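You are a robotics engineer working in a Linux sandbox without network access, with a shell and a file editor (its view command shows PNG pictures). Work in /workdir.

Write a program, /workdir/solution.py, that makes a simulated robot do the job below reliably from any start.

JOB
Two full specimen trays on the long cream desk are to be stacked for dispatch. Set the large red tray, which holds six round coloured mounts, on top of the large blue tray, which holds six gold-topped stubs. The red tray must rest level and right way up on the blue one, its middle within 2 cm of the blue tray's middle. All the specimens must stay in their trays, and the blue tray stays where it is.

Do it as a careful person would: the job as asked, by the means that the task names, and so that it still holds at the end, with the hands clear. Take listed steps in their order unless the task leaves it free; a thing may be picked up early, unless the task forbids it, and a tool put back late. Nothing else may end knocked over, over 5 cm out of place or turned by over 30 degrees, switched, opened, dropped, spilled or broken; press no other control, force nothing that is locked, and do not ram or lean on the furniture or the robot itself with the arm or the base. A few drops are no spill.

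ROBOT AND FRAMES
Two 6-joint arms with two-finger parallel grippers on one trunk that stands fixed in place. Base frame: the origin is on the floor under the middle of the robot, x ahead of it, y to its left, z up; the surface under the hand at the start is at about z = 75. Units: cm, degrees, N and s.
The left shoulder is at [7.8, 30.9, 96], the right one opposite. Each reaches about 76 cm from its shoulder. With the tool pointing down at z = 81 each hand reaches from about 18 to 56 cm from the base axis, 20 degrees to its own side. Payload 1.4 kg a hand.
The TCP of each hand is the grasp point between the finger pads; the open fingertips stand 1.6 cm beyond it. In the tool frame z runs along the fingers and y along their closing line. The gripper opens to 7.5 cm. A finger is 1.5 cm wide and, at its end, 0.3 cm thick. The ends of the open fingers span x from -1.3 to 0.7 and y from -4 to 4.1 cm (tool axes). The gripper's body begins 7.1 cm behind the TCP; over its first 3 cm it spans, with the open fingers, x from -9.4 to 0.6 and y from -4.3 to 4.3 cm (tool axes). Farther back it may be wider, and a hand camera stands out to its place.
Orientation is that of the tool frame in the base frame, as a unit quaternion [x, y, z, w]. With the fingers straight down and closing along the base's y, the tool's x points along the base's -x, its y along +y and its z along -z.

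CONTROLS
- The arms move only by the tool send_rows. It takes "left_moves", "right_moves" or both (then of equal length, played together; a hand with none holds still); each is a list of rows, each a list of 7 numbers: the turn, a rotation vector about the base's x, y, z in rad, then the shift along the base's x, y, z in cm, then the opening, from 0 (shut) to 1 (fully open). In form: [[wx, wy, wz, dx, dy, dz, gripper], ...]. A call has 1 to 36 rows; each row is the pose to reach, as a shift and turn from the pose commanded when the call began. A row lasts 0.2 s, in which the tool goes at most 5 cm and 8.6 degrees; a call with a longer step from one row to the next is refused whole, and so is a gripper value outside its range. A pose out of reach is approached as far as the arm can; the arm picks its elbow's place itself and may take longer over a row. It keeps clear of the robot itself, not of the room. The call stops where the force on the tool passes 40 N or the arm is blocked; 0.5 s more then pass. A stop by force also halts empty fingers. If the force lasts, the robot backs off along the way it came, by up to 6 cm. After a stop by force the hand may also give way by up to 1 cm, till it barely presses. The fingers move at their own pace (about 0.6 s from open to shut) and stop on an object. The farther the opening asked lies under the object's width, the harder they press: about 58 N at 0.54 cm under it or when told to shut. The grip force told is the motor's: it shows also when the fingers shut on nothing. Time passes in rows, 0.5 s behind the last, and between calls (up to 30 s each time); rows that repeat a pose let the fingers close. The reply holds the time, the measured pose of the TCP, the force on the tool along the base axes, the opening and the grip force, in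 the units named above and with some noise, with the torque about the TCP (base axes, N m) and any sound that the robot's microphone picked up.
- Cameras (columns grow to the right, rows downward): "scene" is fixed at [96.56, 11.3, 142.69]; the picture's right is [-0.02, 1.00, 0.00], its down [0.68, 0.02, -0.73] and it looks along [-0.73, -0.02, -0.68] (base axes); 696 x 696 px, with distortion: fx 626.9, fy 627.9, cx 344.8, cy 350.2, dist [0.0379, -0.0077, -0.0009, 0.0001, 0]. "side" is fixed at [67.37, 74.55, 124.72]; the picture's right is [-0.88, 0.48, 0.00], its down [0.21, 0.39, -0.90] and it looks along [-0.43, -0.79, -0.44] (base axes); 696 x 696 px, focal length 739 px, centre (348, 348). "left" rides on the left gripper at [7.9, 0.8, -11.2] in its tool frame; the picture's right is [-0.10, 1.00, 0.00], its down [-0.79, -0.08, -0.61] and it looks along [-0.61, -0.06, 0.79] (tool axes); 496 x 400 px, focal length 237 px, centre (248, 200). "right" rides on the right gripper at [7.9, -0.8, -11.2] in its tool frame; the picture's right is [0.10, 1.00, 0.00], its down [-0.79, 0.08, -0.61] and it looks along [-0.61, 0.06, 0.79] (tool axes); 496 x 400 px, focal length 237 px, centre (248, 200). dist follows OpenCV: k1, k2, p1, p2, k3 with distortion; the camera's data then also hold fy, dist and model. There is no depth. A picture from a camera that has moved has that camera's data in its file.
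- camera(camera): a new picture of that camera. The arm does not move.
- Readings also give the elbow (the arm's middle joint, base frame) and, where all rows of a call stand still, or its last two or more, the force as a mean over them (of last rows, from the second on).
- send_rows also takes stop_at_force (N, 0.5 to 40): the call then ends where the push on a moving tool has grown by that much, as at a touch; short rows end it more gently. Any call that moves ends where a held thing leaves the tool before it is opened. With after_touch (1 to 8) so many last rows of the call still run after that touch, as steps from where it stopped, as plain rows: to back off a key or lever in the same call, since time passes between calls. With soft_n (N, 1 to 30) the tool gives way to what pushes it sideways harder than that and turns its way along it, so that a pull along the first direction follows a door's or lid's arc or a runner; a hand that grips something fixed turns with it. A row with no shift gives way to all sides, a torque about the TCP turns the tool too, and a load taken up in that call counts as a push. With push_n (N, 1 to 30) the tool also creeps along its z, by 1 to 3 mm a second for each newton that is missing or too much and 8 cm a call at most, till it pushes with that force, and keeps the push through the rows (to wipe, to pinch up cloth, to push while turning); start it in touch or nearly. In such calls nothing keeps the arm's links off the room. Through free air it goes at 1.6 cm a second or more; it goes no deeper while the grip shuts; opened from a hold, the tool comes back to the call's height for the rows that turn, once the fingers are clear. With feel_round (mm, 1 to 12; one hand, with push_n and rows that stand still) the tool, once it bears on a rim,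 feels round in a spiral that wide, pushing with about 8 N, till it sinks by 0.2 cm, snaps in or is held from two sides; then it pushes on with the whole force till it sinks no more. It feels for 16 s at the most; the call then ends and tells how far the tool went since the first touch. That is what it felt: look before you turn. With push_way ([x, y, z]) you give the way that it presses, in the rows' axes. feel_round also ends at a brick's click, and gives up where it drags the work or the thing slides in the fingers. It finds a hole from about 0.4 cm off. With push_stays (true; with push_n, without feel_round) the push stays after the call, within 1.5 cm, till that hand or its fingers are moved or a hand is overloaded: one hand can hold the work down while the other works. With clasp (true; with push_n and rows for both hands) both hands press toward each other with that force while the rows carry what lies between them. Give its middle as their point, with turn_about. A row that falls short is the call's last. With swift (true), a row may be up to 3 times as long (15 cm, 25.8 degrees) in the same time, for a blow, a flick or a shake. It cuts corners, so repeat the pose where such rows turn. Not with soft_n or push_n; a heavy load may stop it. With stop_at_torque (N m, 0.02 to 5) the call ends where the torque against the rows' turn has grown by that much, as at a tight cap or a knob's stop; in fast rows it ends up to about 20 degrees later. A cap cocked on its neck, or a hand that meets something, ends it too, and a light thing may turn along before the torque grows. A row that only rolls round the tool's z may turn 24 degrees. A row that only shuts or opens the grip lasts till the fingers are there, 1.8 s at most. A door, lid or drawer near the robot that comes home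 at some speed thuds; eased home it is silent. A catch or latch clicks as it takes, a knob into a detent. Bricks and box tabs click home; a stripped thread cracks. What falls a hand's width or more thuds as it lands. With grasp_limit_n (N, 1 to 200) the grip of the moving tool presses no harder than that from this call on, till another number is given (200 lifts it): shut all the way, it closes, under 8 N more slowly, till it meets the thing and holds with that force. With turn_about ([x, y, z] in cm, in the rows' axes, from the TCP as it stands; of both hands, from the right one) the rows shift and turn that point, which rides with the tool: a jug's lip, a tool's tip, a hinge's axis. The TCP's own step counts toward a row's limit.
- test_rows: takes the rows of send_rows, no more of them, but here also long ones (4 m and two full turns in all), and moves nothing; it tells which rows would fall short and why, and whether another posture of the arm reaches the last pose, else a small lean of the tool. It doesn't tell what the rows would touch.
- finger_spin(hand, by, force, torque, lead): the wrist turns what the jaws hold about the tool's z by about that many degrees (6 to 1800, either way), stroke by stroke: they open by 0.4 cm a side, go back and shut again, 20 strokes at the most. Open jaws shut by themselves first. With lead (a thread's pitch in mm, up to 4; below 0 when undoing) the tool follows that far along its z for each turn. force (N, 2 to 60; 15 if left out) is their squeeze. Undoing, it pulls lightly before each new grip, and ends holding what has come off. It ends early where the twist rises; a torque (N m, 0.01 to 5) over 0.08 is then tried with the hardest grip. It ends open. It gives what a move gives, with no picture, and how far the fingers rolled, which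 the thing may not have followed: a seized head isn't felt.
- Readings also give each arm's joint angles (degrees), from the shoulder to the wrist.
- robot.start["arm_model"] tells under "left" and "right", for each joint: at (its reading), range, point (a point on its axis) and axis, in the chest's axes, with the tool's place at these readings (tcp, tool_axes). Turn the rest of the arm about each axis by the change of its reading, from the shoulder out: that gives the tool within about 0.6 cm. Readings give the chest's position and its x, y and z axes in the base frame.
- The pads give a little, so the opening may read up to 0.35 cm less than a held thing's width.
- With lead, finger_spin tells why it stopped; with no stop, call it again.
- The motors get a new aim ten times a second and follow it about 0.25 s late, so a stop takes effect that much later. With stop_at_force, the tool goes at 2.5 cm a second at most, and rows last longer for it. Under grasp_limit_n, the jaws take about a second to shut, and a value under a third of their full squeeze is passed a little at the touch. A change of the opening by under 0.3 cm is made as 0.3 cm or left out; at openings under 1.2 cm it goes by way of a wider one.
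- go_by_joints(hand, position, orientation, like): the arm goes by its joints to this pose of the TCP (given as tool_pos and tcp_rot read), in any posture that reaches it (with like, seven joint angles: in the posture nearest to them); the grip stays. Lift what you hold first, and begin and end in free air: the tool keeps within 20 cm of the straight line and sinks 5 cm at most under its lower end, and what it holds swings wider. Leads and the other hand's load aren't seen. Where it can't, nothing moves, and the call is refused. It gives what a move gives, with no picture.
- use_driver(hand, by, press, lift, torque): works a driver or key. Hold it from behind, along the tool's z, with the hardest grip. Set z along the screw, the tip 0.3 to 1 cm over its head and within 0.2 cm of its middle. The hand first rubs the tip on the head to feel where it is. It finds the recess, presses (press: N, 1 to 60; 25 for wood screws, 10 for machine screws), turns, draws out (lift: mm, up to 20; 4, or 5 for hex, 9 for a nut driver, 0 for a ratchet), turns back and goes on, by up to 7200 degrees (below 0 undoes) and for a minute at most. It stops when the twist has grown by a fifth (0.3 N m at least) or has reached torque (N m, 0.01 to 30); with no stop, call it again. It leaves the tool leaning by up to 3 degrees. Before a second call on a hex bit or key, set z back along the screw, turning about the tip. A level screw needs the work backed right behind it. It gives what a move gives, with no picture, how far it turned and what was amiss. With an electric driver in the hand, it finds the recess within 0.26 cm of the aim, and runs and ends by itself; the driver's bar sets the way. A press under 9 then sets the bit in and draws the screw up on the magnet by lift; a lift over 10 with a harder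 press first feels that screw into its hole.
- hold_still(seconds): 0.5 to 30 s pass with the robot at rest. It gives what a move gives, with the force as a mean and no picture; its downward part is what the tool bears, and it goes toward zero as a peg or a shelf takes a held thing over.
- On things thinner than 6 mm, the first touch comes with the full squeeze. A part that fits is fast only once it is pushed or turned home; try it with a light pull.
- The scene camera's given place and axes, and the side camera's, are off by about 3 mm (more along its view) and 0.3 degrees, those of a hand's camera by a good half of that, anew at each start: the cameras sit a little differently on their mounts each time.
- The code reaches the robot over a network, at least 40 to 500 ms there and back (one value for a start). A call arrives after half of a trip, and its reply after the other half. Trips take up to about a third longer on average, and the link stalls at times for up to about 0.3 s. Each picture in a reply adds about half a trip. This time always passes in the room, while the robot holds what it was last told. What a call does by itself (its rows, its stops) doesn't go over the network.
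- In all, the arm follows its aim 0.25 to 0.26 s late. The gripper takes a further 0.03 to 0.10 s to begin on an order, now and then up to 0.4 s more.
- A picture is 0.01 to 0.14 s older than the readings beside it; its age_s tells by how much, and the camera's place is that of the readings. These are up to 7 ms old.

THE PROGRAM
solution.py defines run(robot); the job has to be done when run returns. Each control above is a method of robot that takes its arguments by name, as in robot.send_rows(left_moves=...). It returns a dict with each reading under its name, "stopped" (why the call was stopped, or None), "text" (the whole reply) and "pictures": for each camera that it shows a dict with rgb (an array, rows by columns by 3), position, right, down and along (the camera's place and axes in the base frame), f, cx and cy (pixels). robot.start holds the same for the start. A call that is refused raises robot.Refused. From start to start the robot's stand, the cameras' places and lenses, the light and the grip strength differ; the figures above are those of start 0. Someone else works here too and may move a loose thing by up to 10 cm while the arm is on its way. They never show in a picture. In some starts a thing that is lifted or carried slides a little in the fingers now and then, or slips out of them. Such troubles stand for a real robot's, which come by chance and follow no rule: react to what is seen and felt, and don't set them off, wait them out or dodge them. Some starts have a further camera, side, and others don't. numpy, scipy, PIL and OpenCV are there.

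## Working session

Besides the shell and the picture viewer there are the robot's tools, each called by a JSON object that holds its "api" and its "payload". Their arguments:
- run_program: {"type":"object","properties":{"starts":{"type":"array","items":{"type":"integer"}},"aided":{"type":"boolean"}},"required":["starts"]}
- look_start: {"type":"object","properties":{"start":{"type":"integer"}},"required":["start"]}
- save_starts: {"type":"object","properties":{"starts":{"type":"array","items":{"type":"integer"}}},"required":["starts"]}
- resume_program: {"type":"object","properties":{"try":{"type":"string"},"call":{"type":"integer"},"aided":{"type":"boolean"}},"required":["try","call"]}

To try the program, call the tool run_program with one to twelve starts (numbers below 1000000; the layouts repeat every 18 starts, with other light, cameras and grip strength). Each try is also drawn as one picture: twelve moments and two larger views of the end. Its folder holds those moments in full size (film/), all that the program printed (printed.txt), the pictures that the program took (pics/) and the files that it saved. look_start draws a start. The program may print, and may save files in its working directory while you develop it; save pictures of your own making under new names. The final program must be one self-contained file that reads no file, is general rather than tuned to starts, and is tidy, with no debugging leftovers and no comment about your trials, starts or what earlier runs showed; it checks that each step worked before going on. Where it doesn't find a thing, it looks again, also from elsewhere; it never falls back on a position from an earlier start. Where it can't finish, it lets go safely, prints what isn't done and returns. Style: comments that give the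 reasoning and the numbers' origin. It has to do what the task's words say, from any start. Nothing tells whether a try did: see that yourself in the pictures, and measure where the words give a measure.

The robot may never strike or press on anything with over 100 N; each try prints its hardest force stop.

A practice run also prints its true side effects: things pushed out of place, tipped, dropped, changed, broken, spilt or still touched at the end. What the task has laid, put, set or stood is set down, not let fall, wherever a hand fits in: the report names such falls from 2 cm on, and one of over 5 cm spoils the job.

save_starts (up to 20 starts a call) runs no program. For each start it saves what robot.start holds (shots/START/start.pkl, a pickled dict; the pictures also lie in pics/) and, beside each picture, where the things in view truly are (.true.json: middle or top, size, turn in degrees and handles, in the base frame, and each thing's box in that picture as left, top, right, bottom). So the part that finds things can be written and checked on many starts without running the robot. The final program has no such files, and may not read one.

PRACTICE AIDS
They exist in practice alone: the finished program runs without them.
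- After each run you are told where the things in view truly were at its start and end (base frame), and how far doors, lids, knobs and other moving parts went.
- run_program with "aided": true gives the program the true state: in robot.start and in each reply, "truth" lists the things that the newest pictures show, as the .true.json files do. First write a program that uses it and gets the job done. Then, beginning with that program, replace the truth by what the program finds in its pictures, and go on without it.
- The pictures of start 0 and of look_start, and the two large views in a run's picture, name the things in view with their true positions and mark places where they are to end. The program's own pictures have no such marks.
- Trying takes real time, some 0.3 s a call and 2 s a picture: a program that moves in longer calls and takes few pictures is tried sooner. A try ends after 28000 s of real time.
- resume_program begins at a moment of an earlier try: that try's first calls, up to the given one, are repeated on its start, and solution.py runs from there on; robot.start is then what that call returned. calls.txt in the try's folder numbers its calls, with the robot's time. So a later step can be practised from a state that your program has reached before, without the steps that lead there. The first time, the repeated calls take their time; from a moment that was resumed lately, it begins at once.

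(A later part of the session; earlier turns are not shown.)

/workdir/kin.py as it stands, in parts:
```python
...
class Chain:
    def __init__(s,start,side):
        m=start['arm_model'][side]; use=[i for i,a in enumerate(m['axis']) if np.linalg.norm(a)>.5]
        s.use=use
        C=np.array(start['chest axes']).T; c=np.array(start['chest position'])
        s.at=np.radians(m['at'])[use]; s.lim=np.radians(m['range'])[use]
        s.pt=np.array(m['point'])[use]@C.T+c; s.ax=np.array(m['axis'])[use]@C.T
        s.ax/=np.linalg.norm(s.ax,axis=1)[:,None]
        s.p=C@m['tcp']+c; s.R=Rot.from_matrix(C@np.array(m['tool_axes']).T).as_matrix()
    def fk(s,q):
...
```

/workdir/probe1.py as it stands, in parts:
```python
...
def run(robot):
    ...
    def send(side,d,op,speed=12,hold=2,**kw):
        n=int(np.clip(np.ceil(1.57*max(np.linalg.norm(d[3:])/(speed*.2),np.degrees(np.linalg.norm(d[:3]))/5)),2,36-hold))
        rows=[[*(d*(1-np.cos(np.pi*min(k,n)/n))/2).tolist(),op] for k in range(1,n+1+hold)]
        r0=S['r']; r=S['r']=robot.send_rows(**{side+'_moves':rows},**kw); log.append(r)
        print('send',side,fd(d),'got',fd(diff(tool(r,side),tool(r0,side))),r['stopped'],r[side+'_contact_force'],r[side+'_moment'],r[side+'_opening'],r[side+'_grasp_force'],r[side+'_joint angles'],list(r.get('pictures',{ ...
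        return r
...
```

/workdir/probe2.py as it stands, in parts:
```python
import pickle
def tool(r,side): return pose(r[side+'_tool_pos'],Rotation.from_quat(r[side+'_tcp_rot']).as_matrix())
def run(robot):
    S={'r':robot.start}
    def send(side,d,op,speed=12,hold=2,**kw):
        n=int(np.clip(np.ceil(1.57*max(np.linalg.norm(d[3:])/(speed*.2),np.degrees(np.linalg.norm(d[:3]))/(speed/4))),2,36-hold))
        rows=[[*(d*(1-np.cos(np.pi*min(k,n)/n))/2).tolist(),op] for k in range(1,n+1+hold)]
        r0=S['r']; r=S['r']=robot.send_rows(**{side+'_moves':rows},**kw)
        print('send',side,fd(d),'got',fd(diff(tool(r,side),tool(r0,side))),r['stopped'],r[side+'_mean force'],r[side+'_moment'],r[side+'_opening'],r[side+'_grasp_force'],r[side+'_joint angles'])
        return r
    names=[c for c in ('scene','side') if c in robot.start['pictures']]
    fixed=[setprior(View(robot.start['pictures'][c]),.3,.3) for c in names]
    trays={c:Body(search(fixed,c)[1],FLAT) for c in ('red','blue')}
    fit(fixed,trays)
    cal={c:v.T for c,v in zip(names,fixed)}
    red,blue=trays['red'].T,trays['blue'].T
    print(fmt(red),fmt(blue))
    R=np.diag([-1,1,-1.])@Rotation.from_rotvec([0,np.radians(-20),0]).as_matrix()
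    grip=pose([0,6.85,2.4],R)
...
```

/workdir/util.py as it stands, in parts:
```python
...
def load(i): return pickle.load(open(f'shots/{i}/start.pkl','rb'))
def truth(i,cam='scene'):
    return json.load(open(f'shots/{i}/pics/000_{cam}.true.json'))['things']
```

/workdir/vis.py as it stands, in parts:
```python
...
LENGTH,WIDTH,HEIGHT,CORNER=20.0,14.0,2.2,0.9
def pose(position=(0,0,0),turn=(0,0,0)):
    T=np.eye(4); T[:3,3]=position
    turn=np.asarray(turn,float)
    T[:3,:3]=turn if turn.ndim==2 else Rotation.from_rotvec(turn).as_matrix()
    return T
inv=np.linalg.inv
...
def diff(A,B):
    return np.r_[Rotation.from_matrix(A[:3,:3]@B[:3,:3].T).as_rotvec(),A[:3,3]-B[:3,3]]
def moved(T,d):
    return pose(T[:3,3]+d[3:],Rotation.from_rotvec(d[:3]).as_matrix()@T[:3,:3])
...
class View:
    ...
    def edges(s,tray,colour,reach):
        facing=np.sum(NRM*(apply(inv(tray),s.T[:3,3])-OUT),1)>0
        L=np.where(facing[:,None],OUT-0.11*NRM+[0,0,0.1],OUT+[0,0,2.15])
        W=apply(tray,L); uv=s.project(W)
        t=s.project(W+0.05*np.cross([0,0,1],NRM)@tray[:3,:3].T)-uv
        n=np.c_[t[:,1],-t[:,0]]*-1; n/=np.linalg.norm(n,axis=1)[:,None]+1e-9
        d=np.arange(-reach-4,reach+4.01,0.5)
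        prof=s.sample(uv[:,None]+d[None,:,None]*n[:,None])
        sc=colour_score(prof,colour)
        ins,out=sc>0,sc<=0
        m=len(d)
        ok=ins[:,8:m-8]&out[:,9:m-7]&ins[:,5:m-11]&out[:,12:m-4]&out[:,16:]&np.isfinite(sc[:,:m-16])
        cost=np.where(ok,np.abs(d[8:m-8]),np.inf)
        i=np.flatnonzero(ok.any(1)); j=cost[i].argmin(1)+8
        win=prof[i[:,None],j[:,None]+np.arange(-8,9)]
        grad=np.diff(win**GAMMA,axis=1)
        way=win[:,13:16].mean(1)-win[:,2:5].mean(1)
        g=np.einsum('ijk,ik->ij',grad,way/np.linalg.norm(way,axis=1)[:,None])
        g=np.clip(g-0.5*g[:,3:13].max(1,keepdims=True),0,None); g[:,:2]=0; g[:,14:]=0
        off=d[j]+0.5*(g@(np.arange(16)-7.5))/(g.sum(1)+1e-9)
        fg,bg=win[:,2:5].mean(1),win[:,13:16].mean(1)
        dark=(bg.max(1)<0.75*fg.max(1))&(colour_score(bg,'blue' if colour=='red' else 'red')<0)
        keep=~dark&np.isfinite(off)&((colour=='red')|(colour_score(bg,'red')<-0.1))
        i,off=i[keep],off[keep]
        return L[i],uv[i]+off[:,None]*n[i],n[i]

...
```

```bash
cd /workdir; cat > core.py <<'E'
"""Stack the red specimen tray on the blue one.

The trays are of one size and do not nest, so the red one has to stand on the blue
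one's 3 mm rim: some 4 mm off along both sides, and it can tip in.  The hands' readings
are off by more than that.  So every step is steered by pictures: a model of the tray's
outline is fitted in all cameras at once, which gives the trays' poses and also where
the cameras and hands truly are.  One hand pinches a wall of the red tray and carries
it low and level, while the other hand's camera watches the blue tray from close by.

Lengths are in cm.  A pose is a 4 x 4 matrix in the base frame; a tray's origin is the
middle of its underside, with x along its length.  A step is a rotation vector and a
shift, both along the base's axes, as in a row of send_rows.
"""
import itertools

import cv2
import numpy as np
from numpy.linalg import inv, norm
from scipy.spatial.transform import Rotation

DESK_Z = 75.0
# The large trays, as measured in calibrated pictures.  The foot is 1 mm smaller all
# round than the rim, and both edges are slightly rounded off.
LENGTH, WIDTH, HEIGHT, WALL, CORNER = 20.0, 14.0, 2.2, 0.3, 0.9
FOOT_INSET, FOOT_Z, RIM_Z = 0.11, 0.1, 2.15
CORNERS = np.array([[x * LENGTH / 2, y * WIDTH / 2, 0] for x in (1, -1) for y in (1, -1)])

# The fingertips reach 1.75 cm below the TCP of a leaning hand; this holds them 1.5 mm
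# over the tray's floor (0.4 cm up), for the deepest grip on the wall.
GRIP_Z = 2.3
# 2.5 cm: 1.1 cm of room on each side of the wall, and clear of the mounts 2.7 cm in.
AJAR, SHUT = 0.33, 0.0
HOVER = 10.0            # from this high the hand's camera sees three walls
CARRY_Z = HEIGHT + 1.2  # clears the blue rim after a small slide, yet a fall stays short
FAST, SLOW = 25.0, 7.0  # top speeds, cm/s: in free air, and near or with the tray

# Command minus reading of the six joints, from the shoulder out: friction makes each
# trail by PLAY in the direction it moves, and the full tray (2 N) adds SAG.
PLAY = np.radians([0.2, 0.7, 0.35, 0.3, 0.25, 0.25])
SAG = np.radians([0.0, -0.9, -0.5, -0.5, 0.0, 0.0])

HANDS = {"left": 1, "right": -1}  # the sign of y on each hand's side


class GiveUp(Exception):
    """The job cannot be taken any further."""


# ---------------------------------------------------------------- poses

def turn(x=0.0, y=0.0, z=0.0):
    """The rotation matrix of a rotation vector in degrees."""
    return Rotation.from_rotvec([x, y, z], degrees=True).as_matrix()


def pose(position=(0, 0, 0), rotation=np.eye(3)):
    matrix = np.eye(4)
    matrix[:3, :3] = Rotation.from_matrix(rotation).as_matrix()  # undoes any rounding
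    matrix[:3, 3] = position
    return matrix


def apply(frame, points):
    return np.asarray(points) @ frame[:3, :3].T + frame[:3, 3]


def step_to(target, start):
    spin = Rotation.from_matrix(target[:3, :3] @ start[:3, :3].T).as_rotvec()
    return np.r_[spin, target[:3, 3] - start[:3, 3]]


def stepped(start, step):
    return pose(start[:3, 3] + step[3:], Rotation.from_rotvec(step[:3]).as_matrix() @ start[:3, :3])


def raised(frame, height):
    return pose((0, 0, height)) @ frame


def apart(a, b):
    """The horizontal distance between two poses."""
    return norm(a[:2, 3] - b[:2, 3])


def angle(a, b):
    return np.degrees(norm(step_to(a, b)[:3]))


def tilt(tray):
    return np.degrees(np.arccos(min(tray[2, 2], 1.0)))


def on_desk(tray):
    """The level pose on the desk straight below a tray."""
    heading = np.degrees(np.arctan2(tray[1, 0], tray[0, 0]))
    return pose((*tray[:2, 3], DESK_Z), turn(z=heading))


def facing_like(place, tray):
    """A tray looks the same after half a turn: take the way round that turns it least."""
    return min((place, place @ pose(rotation=turn(z=180))), key=lambda p: angle(p, tray))


# ---------------------------------------------------------------- seeing

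def tray_outline(spacing=0.4):
    """Points round the tray's plan, anticlockwise, and their outward normals."""
    centres = np.array([(1, 1, 0), (-1, 1, 0), (-1, -1, 0), (1, -1, 0)]) * [
        LENGTH / 2 - CORNER, WIDTH / 2 - CORNER, 0]
    points, normals = [], []
    for k, (centre, following) in enumerate(zip(centres, np.roll(centres, -1, axis=0))):
        side = np.linspace(centre, following, int(norm(following - centre) / spacing))
        for core, degrees in [(centre, 22.5), (centre, 45), (centre, 67.5), *((p, 90) for p in side)]:
            normals.append(turn(z=90 * k + degrees)[:, 0])
            points.append(core + CORNER * normals[-1])
    return np.array(points), np.array(normals)


OUTLINE, OUTWARD = tray_outline()
GAMMA = 2.2  # lenses blur linear light; on the raw values, edges lie 0.4 px too far in


def is_colour(rgb, colour):
    """With the desk made neutral, its saturation is under 0.1 and a tray's near 0.7.

    The 12 grey levels keep the grain of dark pixels from counting as colour.
    """
    r, g, b = np.moveaxis(rgb, -1, 0)
    if colour == "red":
        return r - np.maximum(g, b) > 0.35 * (r + 12)
    return (b - r > 0.35 * (b + 12)) & (b - g > 0.12 * (b + 12))


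def camera_pose(picture):
    return pose(picture["position"], np.c_[picture["right"], picture["down"], picture["along"]])


class View:
    """One picture.  Its camera sits at `mount` on a hand, or is itself the `carrier`."""

    def __init__(self, picture, mount):
        self.mount = mount
        self.focal = np.array([picture["f"], picture.get("fy", picture["f"])])
        self.centre = np.array([picture["cx"], picture["cy"]]) - 0.5
        self.distortion = np.asarray(picture.get("dist", np.zeros(5)), float)
        light = cv2.GaussianBlur((picture["rgb"] / np.float32(255)) ** GAMMA, (0, 0), 0.7)
        rgb = 255 * light ** (1 / GAMMA)
        # The lighter parts are mostly desk and floor: balance the colours on them.
        some = rgb[::4, ::4].reshape(-1, 3)
        low, high = np.percentile(some[:, 1], [60, 90])
        white = np.median(some[(some[:, 1] >= low) & (some[:, 1] <= high)], axis=0)
        self.rgb = (rgb * white.mean() / white).astype(np.float32)

    def project(self, carrier, points):
        """Pixels of base-frame points; those behind the camera land far outside."""
        x, y, z = np.moveaxis(apply(inv(carrier @ self.mount), points), -1, 0)
        x, y = x / np.maximum(z, 1), y / np.maximum(z, 1)
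        k1, k2, p1, p2, k3 = self.distortion
        r2 = np.minimum(x * x + y * y, 1)
        radial = 1 + r2 * (k1 + r2 * (k2 + r2 * k3))
        bent = np.stack([x * radial + 2 * p1 * x * y + p2 * (r2 + 2 * x * x),
                         y * radial + 2 * p2 * x * y + p1 * (r2 + 2 * y * y)], axis=-1)
        return np.where(z[..., None] > 1, bent * self.focal + self.centre, -1e4).clip(-1e4, 1e4)

    def sample(self, pixels):
        """Colours at a 2-D array of pixels; black outside the picture."""
        return cv2.remap(self.rgb, pixels.astype(np.float32), None, cv2.INTER_LINEAR)

    def edges(self, carrier, tray, colour, reach):
        """Look for the tray's silhouette within `reach` pixels of where it should be.

        Gives the model points whose edge was found, that edge's pixel, its outward
        direction, and the number of points where the colour runs on beyond the reach.
        """
        eye = apply(inv(tray), (carrier @ self.mount)[:3, 3])
        # A wall that faces the camera ends the silhouette at its foot, any other at its rim.
        facing = np.sum(OUTWARD * (eye - OUTLINE), axis=1, keepdims=True) > 0
        model = np.where(facing, OUTLINE - FOOT_INSET * OUTWARD + [0, 0, FOOT_Z], OUTLINE + [0, 0, RIM_Z])
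        pixels = self.project(carrier, apply(tray, model))
        along = self.project(carrier, apply(tray, model + 0.05 * np.cross([0, 0, 1], OUTWARD))) - pixels
        outward = along[:, ::-1] * [-1, 1] / (norm(along, axis=1, keepdims=True) + 1e-9)

        # The last tray-coloured sample on each ray is the edge, which skips the specimens.
        offsets = np.arange(-reach - 4, reach + 4.1, 0.5)
        rays = self.sample(pixels[:, None] + offsets[:, None] * outward[:, None])
        last = np.max(is_colour(rays, colour) * np.arange(len(offsets)), axis=1)
        beyond = last >= len(offsets) - 8
        found = np.flatnonzero((last >= 8) & ~beyond)
        window = rays[found[:, None], last[found, None] + np.arange(-8, 9)]  # 4 px each way
        inside, outside = window[:, 2:5].mean(axis=1), window[:, 13:16].mean(axis=1)

        # The edge lies at the middle of the steepest part of the change in light.
        slope = np.einsum("ijk,ik->ij", np.diff(window ** GAMMA, axis=1)[:, 2:14], outside - inside)
        slope = np.maximum(slope - 0.5 * slope.max(axis=1, keepdims=True), 0)
        offset = offsets[last[found]] + 0.5 * slope @ (np.arange(12) - 5.5) / (slope.sum(axis=1) + 1e-9)

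        # Dark fingers and the picture's border only hide a tray; so does red over blue.
        lit = outside.max(axis=1) > 0.75 * inside.max(axis=1)
        true = lit | is_colour(outside, "blue") if colour == "red" else lit & ~is_colour(outside, "red")
        true &= is_colour(inside, colour) & (window.max(axis=2).min(axis=1) > 3)
        found, offset = found[true], offset[true, None]
        return model[found], pixels[found] + offset * outward[found], outward[found], beyond.sum()


def spread(degrees, cm):
    return np.r_[np.radians([degrees] * 3), [cm] * 3]


def spread_flat(degrees, cm):
    """For a tray that can only slide and turn on what it stands on."""
    return np.r_[np.radians([0.01, 0.01, degrees]), cm, cm, 0.005]


class Belief:
    """The poses of cameras, hands and trays, with their joint covariance (a Kalman filter)."""

    def __init__(self, poses, covariance):
        self.poses, self.covariance = dict(poses), covariance.copy()
        self.slots = {name: slice(6 * k, 6 * k + 6) for k, name in enumerate(poses)}

    def copy(self):
        return Belief(self.poses, self.covariance)

    def loosen(self, name, sigma):
        """Allow for a further unknown move of about sigma."""
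        self.covariance[self.slots[name], self.slots[name]] += np.diag(sigma ** 2)

    def doubt(self, name, other):
        """How far, in cm, the one may be off relative to the other."""
        difference = np.zeros((3, len(self.covariance)))
        difference[:, self.slots[name]][:, 3:] = np.eye(3)
        difference[:, self.slots[other]][:, 3:] = -np.eye(3)
        return np.sqrt(np.trace(difference @ self.covariance @ difference.T))

    def fitted(self, views, colour):
        """The belief after fitting one tray's outline in all views, coarse to fine.

        32 px covers a hand that is 6 degrees and 1 cm off.  Edges are good to 0.2 px but
        neighbours share their errors, so each counts as good to 1 px.
        """
        new, prior = self.copy(), inv(self.covariance)
        for reach in (32, 24, 16, 8, 4, 4):
            edges = {name: view.edges(new.poses[name], new.poses[colour], colour, reach)
                     for name, view in views.items()}
            for _ in range(4):
                information = prior.copy()
                gradient = prior @ np.concatenate([step_to(new.poses[n], self.poses[n]) for n in self.poses])
                for name, (model, pixels, outward, _) in edges.items():
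                    carrier, tray = new.poses[name], new.poses[colour]
                    points = apply(tray, model)
                    miss, *nudged = (np.sum((views[name].project(carrier, points + d) - pixels) * outward, axis=1)
                                     for d in np.r_[np.zeros((1, 3)), 0.01 * np.eye(3)])
                    rate = (np.array(nudged) - miss).T / 0.01
                    jacobian = np.zeros((len(miss), len(prior)))
                    jacobian[:, self.slots[colour]] = np.c_[np.cross(points - tray[:3, 3], rate), rate]
                    jacobian[:, self.slots[name]] = -np.c_[np.cross(points - carrier[:3, 3], rate), rate]
                    weight = 1 / (1 + (4 * miss / reach) ** 2) ** 2  # stray edges fade out
                    information += jacobian.T @ (jacobian * weight[:, None])
                    gradient += jacobian.T @ (weight * miss)
                change = -np.linalg.solve(information, gradient)
                new.poses = {n: stepped(p, change[self.slots[n]]) for n, p in new.poses.items()}
        new.covariance = inv(information)
        return new

    def evidence(self, views, colour):
        """For each view, the number of outline points that agree and that disagree."""
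        counts = {}
        for name, view in views.items():
            model, pixels, _, beyond = view.edges(self.poses[name], self.poses[colour], colour, 6)
            miss = norm(view.project(self.poses[name], apply(self.poses[colour], model)) - pixels, axis=1)
            counts[name] = np.array([np.sum(miss < 1), np.sum(miss > 2) + beyond])
        return counts

    def guesses(self, views, colour, height):
        """The three likeliest poses of a tray `height` over the desk, within the arms' range.

        The pictures are laid onto the plane through the tray's middle, and a rectangle of
        the large trays' size is matched there, so small things of the same colour lose.
        """
        cell = 0.5
        x, y = np.meshgrid(np.arange(5, 95, cell), np.arange(-60, 60, cell))
        plane = np.stack([x, y, np.full_like(x, DESK_Z + height + HEIGHT / 2)], axis=-1)
        votes = np.zeros(x.shape, np.float32)
        for name, view in views.items():
            rgb = view.sample(view.project(self.poses[name], plane))
            hit = is_colour(rgb, colour)
            if hit.any():  # light pixels speak against; dark ones may be the robot in front
                votes += np.where(hit, 1.0, -1.0 * (rgb.max(axis=-1) > np.median(rgb[hit].max(axis=-1))))
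        u, v = np.meshgrid(*[np.arange(-16, 16.1, cell)] * 2)
        headings, scores = np.arange(0, 180, 5), []
        for c, s in zip(np.cos(np.radians(headings)), np.sin(np.radians(headings))):
            out = np.maximum(abs(c * u + s * v) - LENGTH / 2, abs(c * v - s * u) - WIDTH / 2)
            shape = np.where(out < 0, 1.0, -0.3 * ((out > 1) & (out < 3)))
            scores.append(cv2.filter2D(votes, -1, shape, borderType=cv2.BORDER_CONSTANT))
        score, best = np.max(scores, axis=0), np.argmax(scores, axis=0)
        for _ in range(3):
            at = np.unravel_index(score.argmax(), score.shape)
            if score[at] * cell ** 2 < 0.25 * LENGTH * WIDTH:
                return
            yield pose((x[at], y[at], DESK_Z + height), turn(z=headings[best[at]]))
            score[np.hypot(x - x[at], y - y[at]) < WIDTH / 2] = 0


def convincing(counts, least):
    """A whole outline has 162 points."""
    agree, disagree = counts
    return agree >= least and disagree <= 0.25 * agree


# ---------------------------------------------------------------- moving

class Arm:
    """One arm's kinematics, and moves that make up for the friction in its joints."""

    def __init__(self, robot, side):
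        self.robot, self.side, self.reading = robot, side, robot.start
        model = robot.start["arm_model"][side]
        chest = pose(robot.start["chest position"], np.array(robot.start["chest axes"]).T)
        self.real = norm(model["axis"], axis=1) > 0.5  # one of the seven entries is a blank
        self.home = np.radians(model["at"])[self.real]
        self.low, self.high = np.radians(model["range"])[self.real].T
        self.pivots = apply(chest, model["point"])[self.real]
        self.axes = np.array(model["axis"])[self.real] @ chest[:3, :3].T
        self.home_tool = chest @ pose(model["tcp"], np.array(model["tool_axes"]).T)
        self.slack = np.zeros(6)  # where in its play each joint stands

    def read(self, quantity):
        return self.reading[f"{self.side}_{quantity}"]

    def joints(self):
        return np.radians(self.read("joint angles"))[self.real]

    def tool(self):
        """The TCP's pose as the motors tell it."""
        return pose(self.read("tool_pos"), Rotation.from_quat(self.read("tcp_rot")).as_matrix())

    def forward(self, joints):
        """The tool's pose and the Jacobian at these joint angles."""
        link, pivots, axes = np.eye(4), [], []
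        spins = Rotation.from_rotvec(self.axes * (joints - self.home)[:, None]).as_matrix()
        for spin, pivot, axis in zip(spins, self.pivots, self.axes):
            pivots.append(apply(link, pivot))
            axes.append(link[:3, :3] @ axis)
            link = link @ np.r_[np.c_[spin, pivot - spin @ pivot], [[0, 0, 0, 1]]]
        tool = link @ self.home_tool
        return tool, np.c_[axes, np.cross(axes, tool[:3, 3] - pivots)].T

    def solve(self, target, joints, margin=0.0):
        """Joint angles for a pose, `margin` degrees inside their range, and the miss in cm."""
        low, high = self.low + np.radians(margin), self.high - np.radians(margin)
        low[2] += np.radians(3 * margin)  # a nearly straight elbow has no reach in hand
        scale = np.array([20, 20, 20, 1, 1, 1])  # a turn counts as at 20 cm from the TCP
        for _ in range(40):
            joints = joints.clip(low, high)
            tool, jacobian = self.forward(joints)
            miss, jacobian = scale * step_to(target, tool), scale[:, None] * jacobian
            if norm(miss) < 0.005:
                break
            change = np.linalg.solve(jacobian.T @ jacobian + np.eye(6), jacobian.T @ miss)
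            joints = joints + change * min(1, 0.4 / abs(change).max())
        return joints.clip(low, high), norm(miss)

    def posture(self, target, margin=0.0):
        """Elbow-up joint angles for a pose, or None where it is out of reach."""
        outward = target[:3, 3] - self.pivots[0]
        swing = np.arctan2(outward[1], outward[0]) * self.axes[0, 2]
        for roll in (-60, 60):
            joints, miss = self.solve(target, np.r_[swing, np.radians([30, 90, 60, 90, roll])], margin)
            if miss < 0.1:
                return joints
        return None

    def move(self, change, opening, speed, extra=0.0):
        """Turn the joints by `change`, easing in and out.  True if nothing stopped it.

        A joint that reverses is first led through its play (in part only, for a change
        under 0.4 degrees, or it would hunt); `extra` is added early in the same way.
        """
        lead = (np.sign(change) * PLAY - self.slack) * np.minimum(abs(change) / np.radians(0.4), 1)
        self.slack = (self.slack + lead + change).clip(-PLAY, PLAY)
        joints = self.joints()
        start = self.forward(joints)[0]
        whole = step_to(self.forward(joints + change + lead + extra)[0], start)
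        # A turn counts as at 25 cm from the joint; the eased move peaks at 1.6 times its mean.
        seconds = 1.6 * max(norm(whole[3:]), 25 * abs(change).max()) / speed
        count = int(np.clip(np.ceil(seconds / 0.2), 3, 35))
        rows = []
        for share in (1 - np.cos(np.linspace(0, np.pi, count + 1)[1:])) / 2:
            at = joints + share * change + min(3 * share, 1) * (lead + extra)
            rows.append([*step_to(self.forward(at)[0], start).tolist(), opening])
        return self.send(rows + rows[-1:])

    def send(self, rows, **options):
        self.reading = self.robot.send_rows(**{f"{self.side}_moves": rows}, **options)
        return not self.reading["stopped"]


# ---------------------------------------------------------------- the job

def wall_grip(wall, along, flip, lean):
    """The tool's pose in the tray's frame when it pinches a wall (0 to 3) from above.

    It may lean within the wall's plane for more reach; a negative lean lowers the camera.
    """
    out = (WIDTH if wall % 2 else LENGTH) / 2 - WALL / 2
    down = turn(z=90 + 180 * flip) @ turn(y=180) @ turn(y=lean)
    return pose(rotation=turn(z=90 * wall)) @ pose((out, along, GRIP_Z), down)


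class Job:
    def __init__(self, robot):
        self.robot = robot
        self.arms = {side: Arm(robot, side) for side in HANDS}
        poses, self.mounts = {}, {}
        for name, picture in robot.start["pictures"].items():
            poses[name] = self.arms[name].tool() if name in HANDS else camera_pose(picture)
            self.mounts[name] = inv(poses[name]) @ camera_pose(picture)
        # The errors that the robot's description gives for hands and fixed cameras.
        sigmas = [spread(4, 1) if name in HANDS else spread(0.3, 0.3) for name in poses]
        self.belief = Belief({**poses, "blue": pose(), "red": pose()},
                             np.diag(np.concatenate(sigmas + [spread(0.05, 0.03)] * 2) ** 2))
        self.known = set()     # the trays found so far
        self.views = {}        # the newest pictures
        self.seeing = set()    # the cameras in which the red tray was last made out
        self.parked = set()    # the hands that stand aside and watch
        self.holder = None     # the hand that is shut on the tray
        self.touched = False   # whether the red tray may have left the desk's surface
        self.failures = []     # grips that could not be taken

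    @property
    def red(self):
        return self.belief.poses["red"]

    @property
    def blue(self):
        return self.belief.poses["blue"]

    # -------- looking

    def look(self):
        """Take new pictures and update the belief.  True if both trays' poses are known."""
        self.views = {name: View(self.robot.camera(camera=name)["pictures"][name], mount)
                      for name, mount in self.mounts.items()}
        for side in HANDS:
            self.belief.loosen(side, spread(0.02, 0.01))
        self.locate("blue")  # it may be all but hidden by the red one; then it stays as known
        return self.locate("red") and "blue" in self.known

    def locate(self, colour):
        """Fit a tray where it is expected, or else wherever its colour shows."""
        free = colour == "red" and self.touched
        trials = self.trials(colour, free)
        for trial in trials:
            fit = trial.fitted(self.views, colour)
            counts = fit.evidence(self.views, colour)
            misled = [name for name, (agree, disagree) in counts.items() if disagree > 10 + 0.3 * agree]
            if 0 < len(misled) < len(counts) and convincing(sum(counts[n] for n in counts if n not in misled), 100):
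                views = {name: view for name, view in self.views.items() if name not in misled}
                fit = trial.fitted(views, colour)
                counts = fit.evidence(views, colour)
            if convincing(sum(counts.values()), 60):
                self.belief = fit
                self.known.add(colour)
                if colour == "red":
                    self.seeing = {name for name in counts if convincing(counts[name], 30)}
                return True
        return False

    def trials(self, colour, free):
        """Beliefs to start a fit from, the likeliest first."""
        if colour in self.known:
            trial = self.belief.copy()
            trial.loosen(colour, spread(3, 1) if free else spread_flat(2, 0.5))
            yield trial
        for height in (0, HEIGHT, CARRY_Z) if free else (0,):
            for guess in self.belief.guesses(self.views, colour, height):
                trial = self.belief.copy()
                trial.poses[colour] = facing_like(guess, self.belief.poses[colour])
                trial.loosen(colour, spread(10, 3) if free else spread_flat(10, 3))
                yield trial

    def search(self):
        """Look; if need be with the hands aside and their cameras on other parts of the desk."""
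        if self.look():
            return
        for spot in ((45, 0), (55, 20), (45, -25), (65, -5), (30, 0)):
            for side in HANDS:
                self.park(side, spot)
            self.parked.clear()
            if self.look():
                return
        raise GiveUp("the two trays are not both in sight")

    # -------- moving the hands

    def move(self, side, change, opening, speed, extra=0.0):
        """Move an arm's joints and carry the belief along with the readings."""
        arm, poses = self.arms[side], self.belief.poses
        before = arm.tool()
        done = arm.move(change, opening, speed, extra)
        step = step_to(arm.tool(), before)
        hand = stepped(poses[side], step)
        if self.holder == side:
            poses["red"] = hand @ inv(poses[side]) @ poses["red"]
        poses[side] = hand
        # The readings' error drifts with the posture, by about 1.5 degrees over 30 cm.
        way = norm(step[3:]) + 20 * norm(step[:3])
        self.belief.loosen(side, spread(0.2 + 0.04 * way, 0.05 + 0.02 * way))
        self.parked.discard(side)
        return done

    def commanded(self, side, target):
        """The pose, in the arm's own model, at which the hand truly is at `target`."""
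        arm = self.arms[side]
        return stepped(target, step_to(arm.forward(arm.joints())[0], self.belief.poses[side]))

    def shift(self, side, target, opening, extra=0.0):
        """A short, slow move of the hand to a true pose, or as near as it gets."""
        arm = self.arms[side]
        model = stepped(arm.forward(arm.joints())[0], step_to(target, self.belief.poses[side]))
        return self.move(side, arm.solve(model, arm.joints())[0] - arm.joints(), opening, SLOW, extra)

    def travel(self, side, target, opening):
        """A long move through free air, in legs of at most 60 degrees at any joint."""
        arm = self.arms[side]
        joints = arm.posture(target)
        if joints is None:
            return False
        legs = int(np.degrees(abs(joints - arm.joints()).max()) // 60) + 1
        return all(self.move(side, (joints - arm.joints()) / left, opening, FAST) for left in range(legs, 0, -1))

    def park(self, side, spot):
        """Stand a hand aside, 20 cm over the desk, with its camera on a spot (x, y).

        The spot is put 20 degrees off the fingers' line, in the half of the picture that
        the gripper leaves free.  26 cm to the side keeps clear of the other hand there.
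        """
        sign = HANDS[side]
        eye = np.array([np.clip(spot[0] - 10, 20, 35), sign * np.clip(sign * spot[1] + 26, 32, 44), DESK_Z + 30])
        ray = np.r_[spot, DESK_Z] - eye
        across = np.cross([1, 0, 0], ray)
        axes = np.c_[np.cross(across, ray), across, ray]
        rotation = axes / norm(axes, axis=0) @ turn(y=20)
        if self.travel(side, pose(eye - rotation @ self.mounts[side][:3, 3], rotation), 1.0):
            self.parked.add(side)

    def back_off(self, side):
        """Open, and draw the fingers up out of the tray."""
        self.holder = None
        self.move(side, np.zeros(6), AJAR, SLOW)
        self.shift(side, raised(self.belief.poses[side], 5), AJAR)

    # -------- choosing the grip

    def goal(self):
        return facing_like(raised(self.blue, HEIGHT), self.red)

    def crowded(self, wall, along):
        """Whether a mount or the blue tray stands where a finger has to go."""
        grip = self.red @ wall_grip(wall, along, 0, 0)  # its y points into the tray
        x, y = np.meshgrid(np.linspace(-1.4, 1.4, 8), np.linspace(0.6, 1.9, 5))
        # At the height of the mounts' tops, free room shows only red in at least one view.
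        inner = apply(grip, np.stack([x, y, np.full_like(x, GRIP_Z - 2.0)], axis=-1))
        free = any(is_colour(view.sample(view.project(self.belief.poses[name], inner)), "red").all()
                   for name, view in self.views.items() if name in self.seeing)
        tips = apply(inv(self.blue) @ grip, np.stack([x, 0.4 - y, np.full_like(x, 1.75)], axis=-1))
        return not free or np.all(abs(tips) < [LENGTH / 2 + 0.2, WIDTH / 2 + 0.2, HEIGHT], axis=-1).any()

    def plan(self):
        """The hand, the grip and the place to take the tray to.

        The middle of a long wall is best, as the weight has least lever there.  If no grip
        reaches both trays, the red one is first set down in line with the blue one.
        """
        def cost(spot):
            wall, along = spot
            return (norm(wall_grip(wall, along, 0, 0)[:2, 3]) + 0.7 * abs(along)
                    + 10 * self.crowded(wall, along) + 4 * self.failures.count(spot))

        spots = sorted(itertools.product(range(4), (0, -2, 2, -4, 4)), key=cost)
        end = np.sign((inv(self.goal()) @ self.red)[0, 3])
        beside = raised(self.goal(), -HEIGHT) @ pose((end * (LENGTH + 7), 0, 0))
        choices = [(spots[:10], self.goal()), (spots[:10], beside), (spots[10:], self.goal()), (spots[10:], beside)]
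        for some, place in choices:
            if place is beside and apart(place, self.red) < 2:
                continue
            for spot, lean, side, flip in itertools.product(some, (-20, -10, -30, 0, 15), HANDS, (0, 1)):
                grip = wall_grip(*spot, flip, lean)
                if self.reaches(self.arms[side], grip, place):
                    return side, spot, grip, place
        raise GiveUp("no hand reaches the red tray")

    def reaches(self, arm, grip, place):
        """Whether one posture serves all the way, with 6 degrees spare for the readings' error."""
        first, last = on_desk(self.red), on_desk(place)
        joints = arm.posture(self.red @ grip, 6)
        if joints is None or arm.solve(raised(self.red @ grip, HOVER), joints)[1] > 0.1:
            return False
        for share in (0, 0.5, 1):
            tray = raised(stepped(first, share * step_to(last, first)), CARRY_Z)
            joints, miss = arm.solve(tray @ grip, joints, 6)
            if miss > 0.1:
                return False
        return True

    # -------- taking, carrying and setting down

    def take(self, side, spot, grip):
        """Bring the fingers down astride the wall and shut them.  False if it came to nothing."""
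        planned = self.red
        for other in HANDS:
            if other != side and other not in self.parked:
                self.park(other, self.blue[:2, 3])
        if not self.travel(side, raised(planned @ grip, HOVER), AJAR):
            self.failures.append(spot)
            return False
        # The fingertips pass the rim at 1.6 cm: above that they must be astride the wall.
        heights, tries = [5.5, 2.6, 0.9, 0.0], 0
        while self.look() and side in self.seeing and tries < 12:
            if apart(self.red, planned) > 1.5 or angle(self.red, planned) > 8:
                print("The red tray has been moved.")
                self.back_off(side)
                return False
            hand = self.belief.poses[side]
            off = (inv(self.red @ wall_grip(*spot, 0, 0)) @ hand)[:3, 3] * [1, 1, -1]
            astride = abs(off[0]) < 0.6 and abs(off[1]) < 0.35 and angle(hand, self.red @ grip) < 2.5
            if tries and len(heights) > 1 and off[2] < heights[0] + 0.7 and (astride or len(heights) != 3):
                heights.pop(0)
            elif len(heights) == 1 and off[2] < 0.15 and astride:
                return self.shut(side, spot)
            tries += 1
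            if not self.shift(side, self.red @ raised(grip, heights[0]), AJAR):
                break
        self.failures.append(spot)
        self.back_off(side)
        return False

    def shut(self, side, spot):
        self.touched = True
        self.arms[side].send([[0, 0, 0, 0, 0, 0, SHUT]] * 4)
        # On the wall the opening reads about 0.25 cm: none means a miss, more means a mount.
        if 0.1 < self.arms[side].read("opening") < 0.7:
            self.holder = side
            return True
        self.failures.append(spot)
        self.back_off(side)
        return False

    def steer(self, target, extra=0.0):
        """Move the held tray towards a pose and look.  True if it is still in the fingers."""
        side = self.holder
        self.shift(side, target @ inv(self.red) @ self.belief.poses[side], SHUT, extra)
        if self.arms[side].read("opening") < 0.1:
            self.holder = None
        seen = self.look() or self.look()
        if not seen and self.holder:
            raise GiveUp("the red tray was lost from sight")
        if self.holder and self.grip_depth() < 0:
            self.holder = None
        if not self.holder:
            print("The red tray has slipped out of the fingers.")
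        return bool(self.holder)

    def grip_depth(self):
        """How far the fingertips reach down the wall: 1.65 cm in a fresh grip."""
        return HEIGHT + 1.75 - (inv(self.red) @ self.belief.poses[self.holder])[2, 3]

    def carry(self, place):
        """Lift the tray and take it over a place, 9 cm at a time.  Gives where to set it down."""
        if not self.steer(raised(on_desk(self.red), CARRY_Z), SAG):
            return None
        for _ in range(14):
            here = on_desk(self.red)
            way = step_to(on_desk(place), here)
            if norm(way[3:]) < 1:
                return place
            # With half of the grip gone, take a new one while there is bare desk below.
            if self.grip_depth() < 0.8 and apart(here, self.blue) > np.hypot(LENGTH, WIDTH):
                print("The red tray has slid in the fingers; setting it down for a new grip.")
                return here
            clear = apply(self.red, CORNERS)[:, 2].min() > DESK_Z + HEIGHT + 0.5
            share = clear / np.ceil(max(norm(way[3:]) / 9, np.degrees(norm(way[:3])) / 25))
            if not self.steer(raised(stepped(here, share * way), CARRY_Z)):
                return None
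            if place[2, 3] > DESK_Z + 1:
                place = self.goal()
        raise GiveUp("the red tray could not be carried to the blue one")

    def set_down(self, place):
        """Line the tray up 5 mm over its place, then lower it until it stands on all sides."""
        stacking = place[2, 3] > DESK_Z + 1
        for _ in range(3):
            for _ in range(5):
                place = self.goal() if stacking else place
                if not self.steer(raised(place, 0.55)):
                    return
                gaps = apply(inv(place) @ self.red, CORNERS)[:, 2]
                if not stacking or (apart(self.red, place) < 0.17 and angle(self.red, place) < 1 and gaps.max() < 1):
                    break
            for _ in range(4):
                # Aiming 2 mm too low costs the soft arm under 1 N and makes sure of the touch.
                if not self.steer(raised(place, -0.2)):
                    return
                if apply(inv(place) @ self.red, CORNERS)[:, 2].max() < 0.2:
                    break
            if not stacking or self.stacked(0.3):
                return

    def stacked(self, within):
        """Level on the blue rim: a tray that has tipped in leans by 5 degrees or more."""
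        rise = self.red[2, 3] - self.blue[2, 3]
        return apart(self.red, self.blue) < within and abs(rise - HEIGHT) < 0.3 and tilt(self.red) < 2

    def let_go_safely(self):
        """Lower what is held by feel, 6 cm at most, and open."""
        side = self.holder
        if side:
            self.arms[side].send([[0, 0, 0, 0, 0, -0.3 * k, SHUT] for k in range(1, 21)], stop_at_force=7)
            self.back_off(side)

    def do(self):
        self.search()
        for _ in range(8):
            side, spot, grip, place = self.plan()
            if self.take(side, spot, grip):
                place = self.carry(place)
                if place is not None:
                    self.set_down(place)
                self.back_off(side)
            self.search()
            # Up to 4 mm off, two opposite walls carry it; by 5 mm it is worth another go.
            if self.stacked(0.5):
                self.park(side, self.blue[:2, 3])
                self.search()
                if self.stacked(0.5):
                    return
        if not self.stacked(2.0):
            raise GiveUp("the red tray did not come to rest level on the blue one")


def run(robot):
    job = Job(robot)
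    try:
        job.do()
        print(f"Done: the red tray rests on the blue one, {apart(job.red, job.blue):.2f} cm off its middle "
              f"and level to {tilt(job.red):.1f} degrees.")
    except (GiveUp, robot.Refused) as reason:
        job.let_go_safely()
        print(f"Not done: the trays are not stacked, as {reason}.")
E
cat > dev.py <<'E'

# ================= development harness (not part of the final program) =================
import os
def _f(T):
    r=Rotation.from_matrix(T[:3,:3]).as_euler('ZYX',degrees=True)
    return '[%.2f %.2f %.2f|%.1f %.1f %.1f]'%(*T[:3,3],*r)
def _d(d): return '[%.2f %.2f %.2f|%.1f %.1f %.1f]'%(*d[3:],*np.degrees(d[:3]))
_LOG=[]
def log(*a): _LOG.append(' '.join(str(x) for x in a))
_look,_move,_plan,_shift,_run=Job.look,Job.move,Job.plan,Job.shift,run
def look(self):
    ok=_look(self)
    ev={c:' '.join('%s%d/%d'%(n[:2],*v) for n,v in self.belief.evidence(self.views,c).items()) for c in ('red','blue')}
    log('  look',ok,'red',_f(self.red),'rel',_f(inv(self.goal())@self.red),'blue',_f(self.blue),ev['red'],'|',ev['blue'],'depth %.2f'%self.grip_depth() if self.holder else '')
    return ok
def shift(self,side,target,opening,extra=0.0):
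    want=step_to(target,self.belief.poses[side]); r=_shift(self,side,target,opening,extra); a=self.arms[side]
    log(' shift',side,_d(want),'miss',_d(step_to(self.belief.poses[side],target)),a.reading['stopped'],a.read('contact_force'),a.read('opening'),a.read('joint angles'),'t',a.reading['time_s'])
    return r
def move(self,side,change,opening,speed,extra=0.0):
    r=_move(self,side,change,opening,speed,extra); a=self.arms[side]
    if speed==FAST: log(' travel',side,_f(a.tool()),a.reading['stopped'],a.read('joint angles'))
    if not r: log('STOP',a.reading['text'][:300].replace('\n',' / '))
    return r
def plan(self):
    r=_plan(self); log('PLAN',r[0],r[1],_f(r[2]),_f(r[3])); return r
Job.look,Job.move,Job.plan,Job.shift=look,move,plan,shift
def run(robot):
    try: _run(robot)
    finally: open('log.txt','w').write('\n'.join(_LOG)+'\n')
E
cat > t3.py <<'E'
from core import *; from util import *
import time
class R:
    def __init__(s,st,drop):
        s.start=dict(st); s.start['pictures']={k:v for k,v in st['pictures'].items() if k not in drop}
    def camera(s,camera): return s.start
for i in range(18):
    s=load(i); tr=sorted([x for x in truth(i) if x['name']=='spare tray'],key=lambda x:-x['centre'][0])
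    for drop in ((),('side',)):
        t0=time.time(); j=Job(R(s,drop)); ok=j.look(); t1=time.time()
        p=j.plan()
        print(i,ok,np.round(j.red[:2,3]-tr[0]['centre'][:2],1),np.round(j.blue[:2,3]-tr[1]['centre'][:2],1),*[' '.join('%d/%d'%tuple(v) for v in j.belief.evidence(j.views,c).values())+' |' for c in('red','blue')],p[:2],round(np.degrees(np.arccos(-p[2][2,2]))),'%.1f %.1f'%(t1-t0,time.time()-t1))
E
python3 t3.py
```

```text
0 True [ 0.  -0.5] [ 0.1 -0.6] 130/1 95/0 87/0 158/0 | 128/0 152/0 0/0 162/0 | ('left', (1, 0)) 20 0.4 0.0
0 True [-0.2 -0.6] [-0.  -0.8] 130/1 95/0 87/0 | 128/0 152/0 0/0 | ('left', (1, 0)) 20 0.3 0.0
1 True [-0.2 -0. ] [-0.1 -0.2] 114/0 86/0 121/0 162/0 | 129/0 118/1 63/0 104/5 | ('left', (1, 0)) 20 0.4 0.0
1 True [-0.4  0.2] [-0.4  0. ] 115/0 86/0 121/0 | 129/0 118/1 63/0 | ('left', (1, 0)) 20 0.3 0.0
2 True [-0.5  0.3] [-0.6  0.2] 121/0 108/0 127/0 162/0 | 119/0 70/0 63/0 153/1 | ('left', (1, 0)) 20 0.4 0.0
2 True [-0.6  0. ] [-0.6 -0.2] 121/0 108/0 127/0 | 119/0 70/0 63/0 | ('left', (1, 0)) 20 0.3 0.0
3 True [0.2 0.2] [0.  0.3] 153/0 72/0 124/0 131/15 | 134/4 140/0 81/0 132/10 | ('left', (1, 0)) 20 0.4 0.0
3 True [-0.1 -0.4] [-0.1 -0.4] 155/0 72/0 124/0 | 135/5 138/0 83/0 | ('left', (1, 0)) 20 0.3 0.0
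4 True [-0.3 -0.3] [-0.4 -0.4] 161/0 65/0 126/0 162/0 | 134/11 156/0 78/0 157/0 | ('left', (1, 0)) 20 0.4 0.0
4 True [0.3 0.1] [0.  0.2] 161/0 65/0 126/0 | 134/9 156/0 78/0 | ('left', (1, 0)) 20 0.3 0.0
5 True [-0.3  0. ] [-0.4  0. ] 131/0 68/0 102/0 134/3 | 142/0 155/0 55/1 106/1 | ('left', (1, 0)) 20 0.4 0.0
5 True [-0.2  0. ] [-0.3 -0. ] 131/0 68/0 102/0 | 142/0 156/0 55/1 | ('left', (1, 0)) 20 0.3 0.0
6 True [-0.1 -0.2] [-0.2 -0.2] 131/0 81/0 115/0 152/0 | 154/0 149/0 51/1 143/5 | ('left', (1, 0)) 20 0.4 0.0
6 True [-0.3 -0. ] [-0.3 -0.1] 131/0 81/0 116/0 | 155/0 150/0 52/1 | ('left', (1, 0)) 20 0.3 0.0
7 True [-0.4  0.1] [-0.3 -0.1] 121/0 79/0 141/0 162/0 | 150/2 148/0 67/0 143/11 | ('left', (1, 0)) 20 0.4 0.0
7 True [-0.4  0.4] [-0.4  0.2] 121/0 79/0 141/0 | 150/1 149/0 67/0 | ('left', (1, 0)) 20 0.3 0.0
8 True [-0.1  0.1] [-0.3  0.1] 132/0 79/0 129/0 135/0 | 160/0 131/0 74/0 154/0 | ('left', (1, 0)) 20 0.4 0.0
8 True [-0.2  0.3] [-0.5  0.4] 132/0 79/0 128/0 | 162/0 132/0 74/0 | ('left', (1, 0)) 20 0.3 0.0
9 True [-0.4 -0.2] [-0.4 -0.3] 160/0 62/0 105/0 112/15 | 135/2 139/0 44/3 118/42 | ('left', (1, 0)) 20 0.4 0.0
9 True [ 0.  -0.4] [-0.2 -0.3] 160/0 62/0 105/0 | 135/2 139/0 40/5 | ('left', (1, 0)) 20 0.3 0.0
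10 True [-0.2  0.1] [-0.3  0. ] 162/0 77/0 132/0 126/0 | 142/2 120/0 61/0 158/1 | ('left', (1, 0)) 20 0.4 0.0
10 True [0.  0.1] [-0.1  0.2] 162/0 77/0 132/0 | 141/2 120/0 60/0 | ('left', (1, 0)) 20 0.3 0.0
11 True [0.1 0. ] [ 0.1 -0.1] 162/0 74/0 132/0 155/0 | 150/0 135/0 62/0 110/17 | ('left', (1, 0)) 20 0.4 0.0
11 True [-0.3  0.3] [-0.3  0.2] 162/0 74/0 132/0 | 150/0 135/0 62/0 | ('left', (1, 0)) 20 0.3 0.0
12 True [-0.3 -0.1] [-0.5 -0.2] 130/0 76/0 78/0 156/0 | 160/0 158/0 0/0 150/0 | ('left', (1, 0)) 20 0.4 0.0
12 True [-0.4 -0.1] [-0.4 -0.3] 130/0 75/0 78/0 | 159/0 143/0 0/0 | ('left', (1, 0)) 20 0.3 0.0
13 True [-0.4 -0.2] [-0.6 -0.1] 129/0 69/0 90/0 162/0 | 135/0 137/0 0/0 154/0 | ('left', (1, 0)) 20 0.4 0.0
13 True [-0.2 -0.2] [-0.4 -0.1] 129/0 69/0 90/0 | 135/0 137/0 0/0 | ('left', (1, 0)) 20 0.3 0.0
14 True [-0.3 -0. ] [-0.3 -0.1] 144/0 96/0 160/0 106/2 | 162/0 126/0 124/0 137/0 | ('left', (1, 0)) 20 0.4 0.0
14 True [-0.4 -0. ] [-0.4 -0.1] 144/0 96/0 160/0 | 162/0 126/0 124/0 | ('left', (1, 0)) 20 0.3 0.0
15 True [-0.  -0.4] [-0.1 -0.5] 114/0 110/0 119/0 135/23 | 159/0 85/0 69/0 158/1 | ('left', (1, 0)) 20 0.4 0.0
15 True [-0.1 -0.1] [-0.2 -0.1] 113/0 110/0 119/0 | 158/0 85/0 69/0 | ('left', (1, 0)) 20 0.3 0.0
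16 True [-0.4  0.5] [-0.4  0.5] 162/0 64/0 134/0 131/0 | 153/1 152/0 118/0 162/0 | ('left', (1, 0)) 20 0.4 0.0
16 True [0.1 0.7] [0.1 0.7] 162/0 64/0 134/0 | 153/1 153/0 117/0 | ('left', (1, 0)) 20 0.3 0.0
17 True [-0.1 -0.3] [-0.1 -0.2] 126/4 149/0 162/0 160/0 | 136/0 86/0 126/0 114/16 | ('left', (1, 0)) 20 0.4 0.0
17 True [-0.1 -0.3] [-0.2 -0.3] 126/4 149/0 162/0 | 135/0 86/0 126/0 | ('left', (1, 0)) 20 0.3 0.0
```

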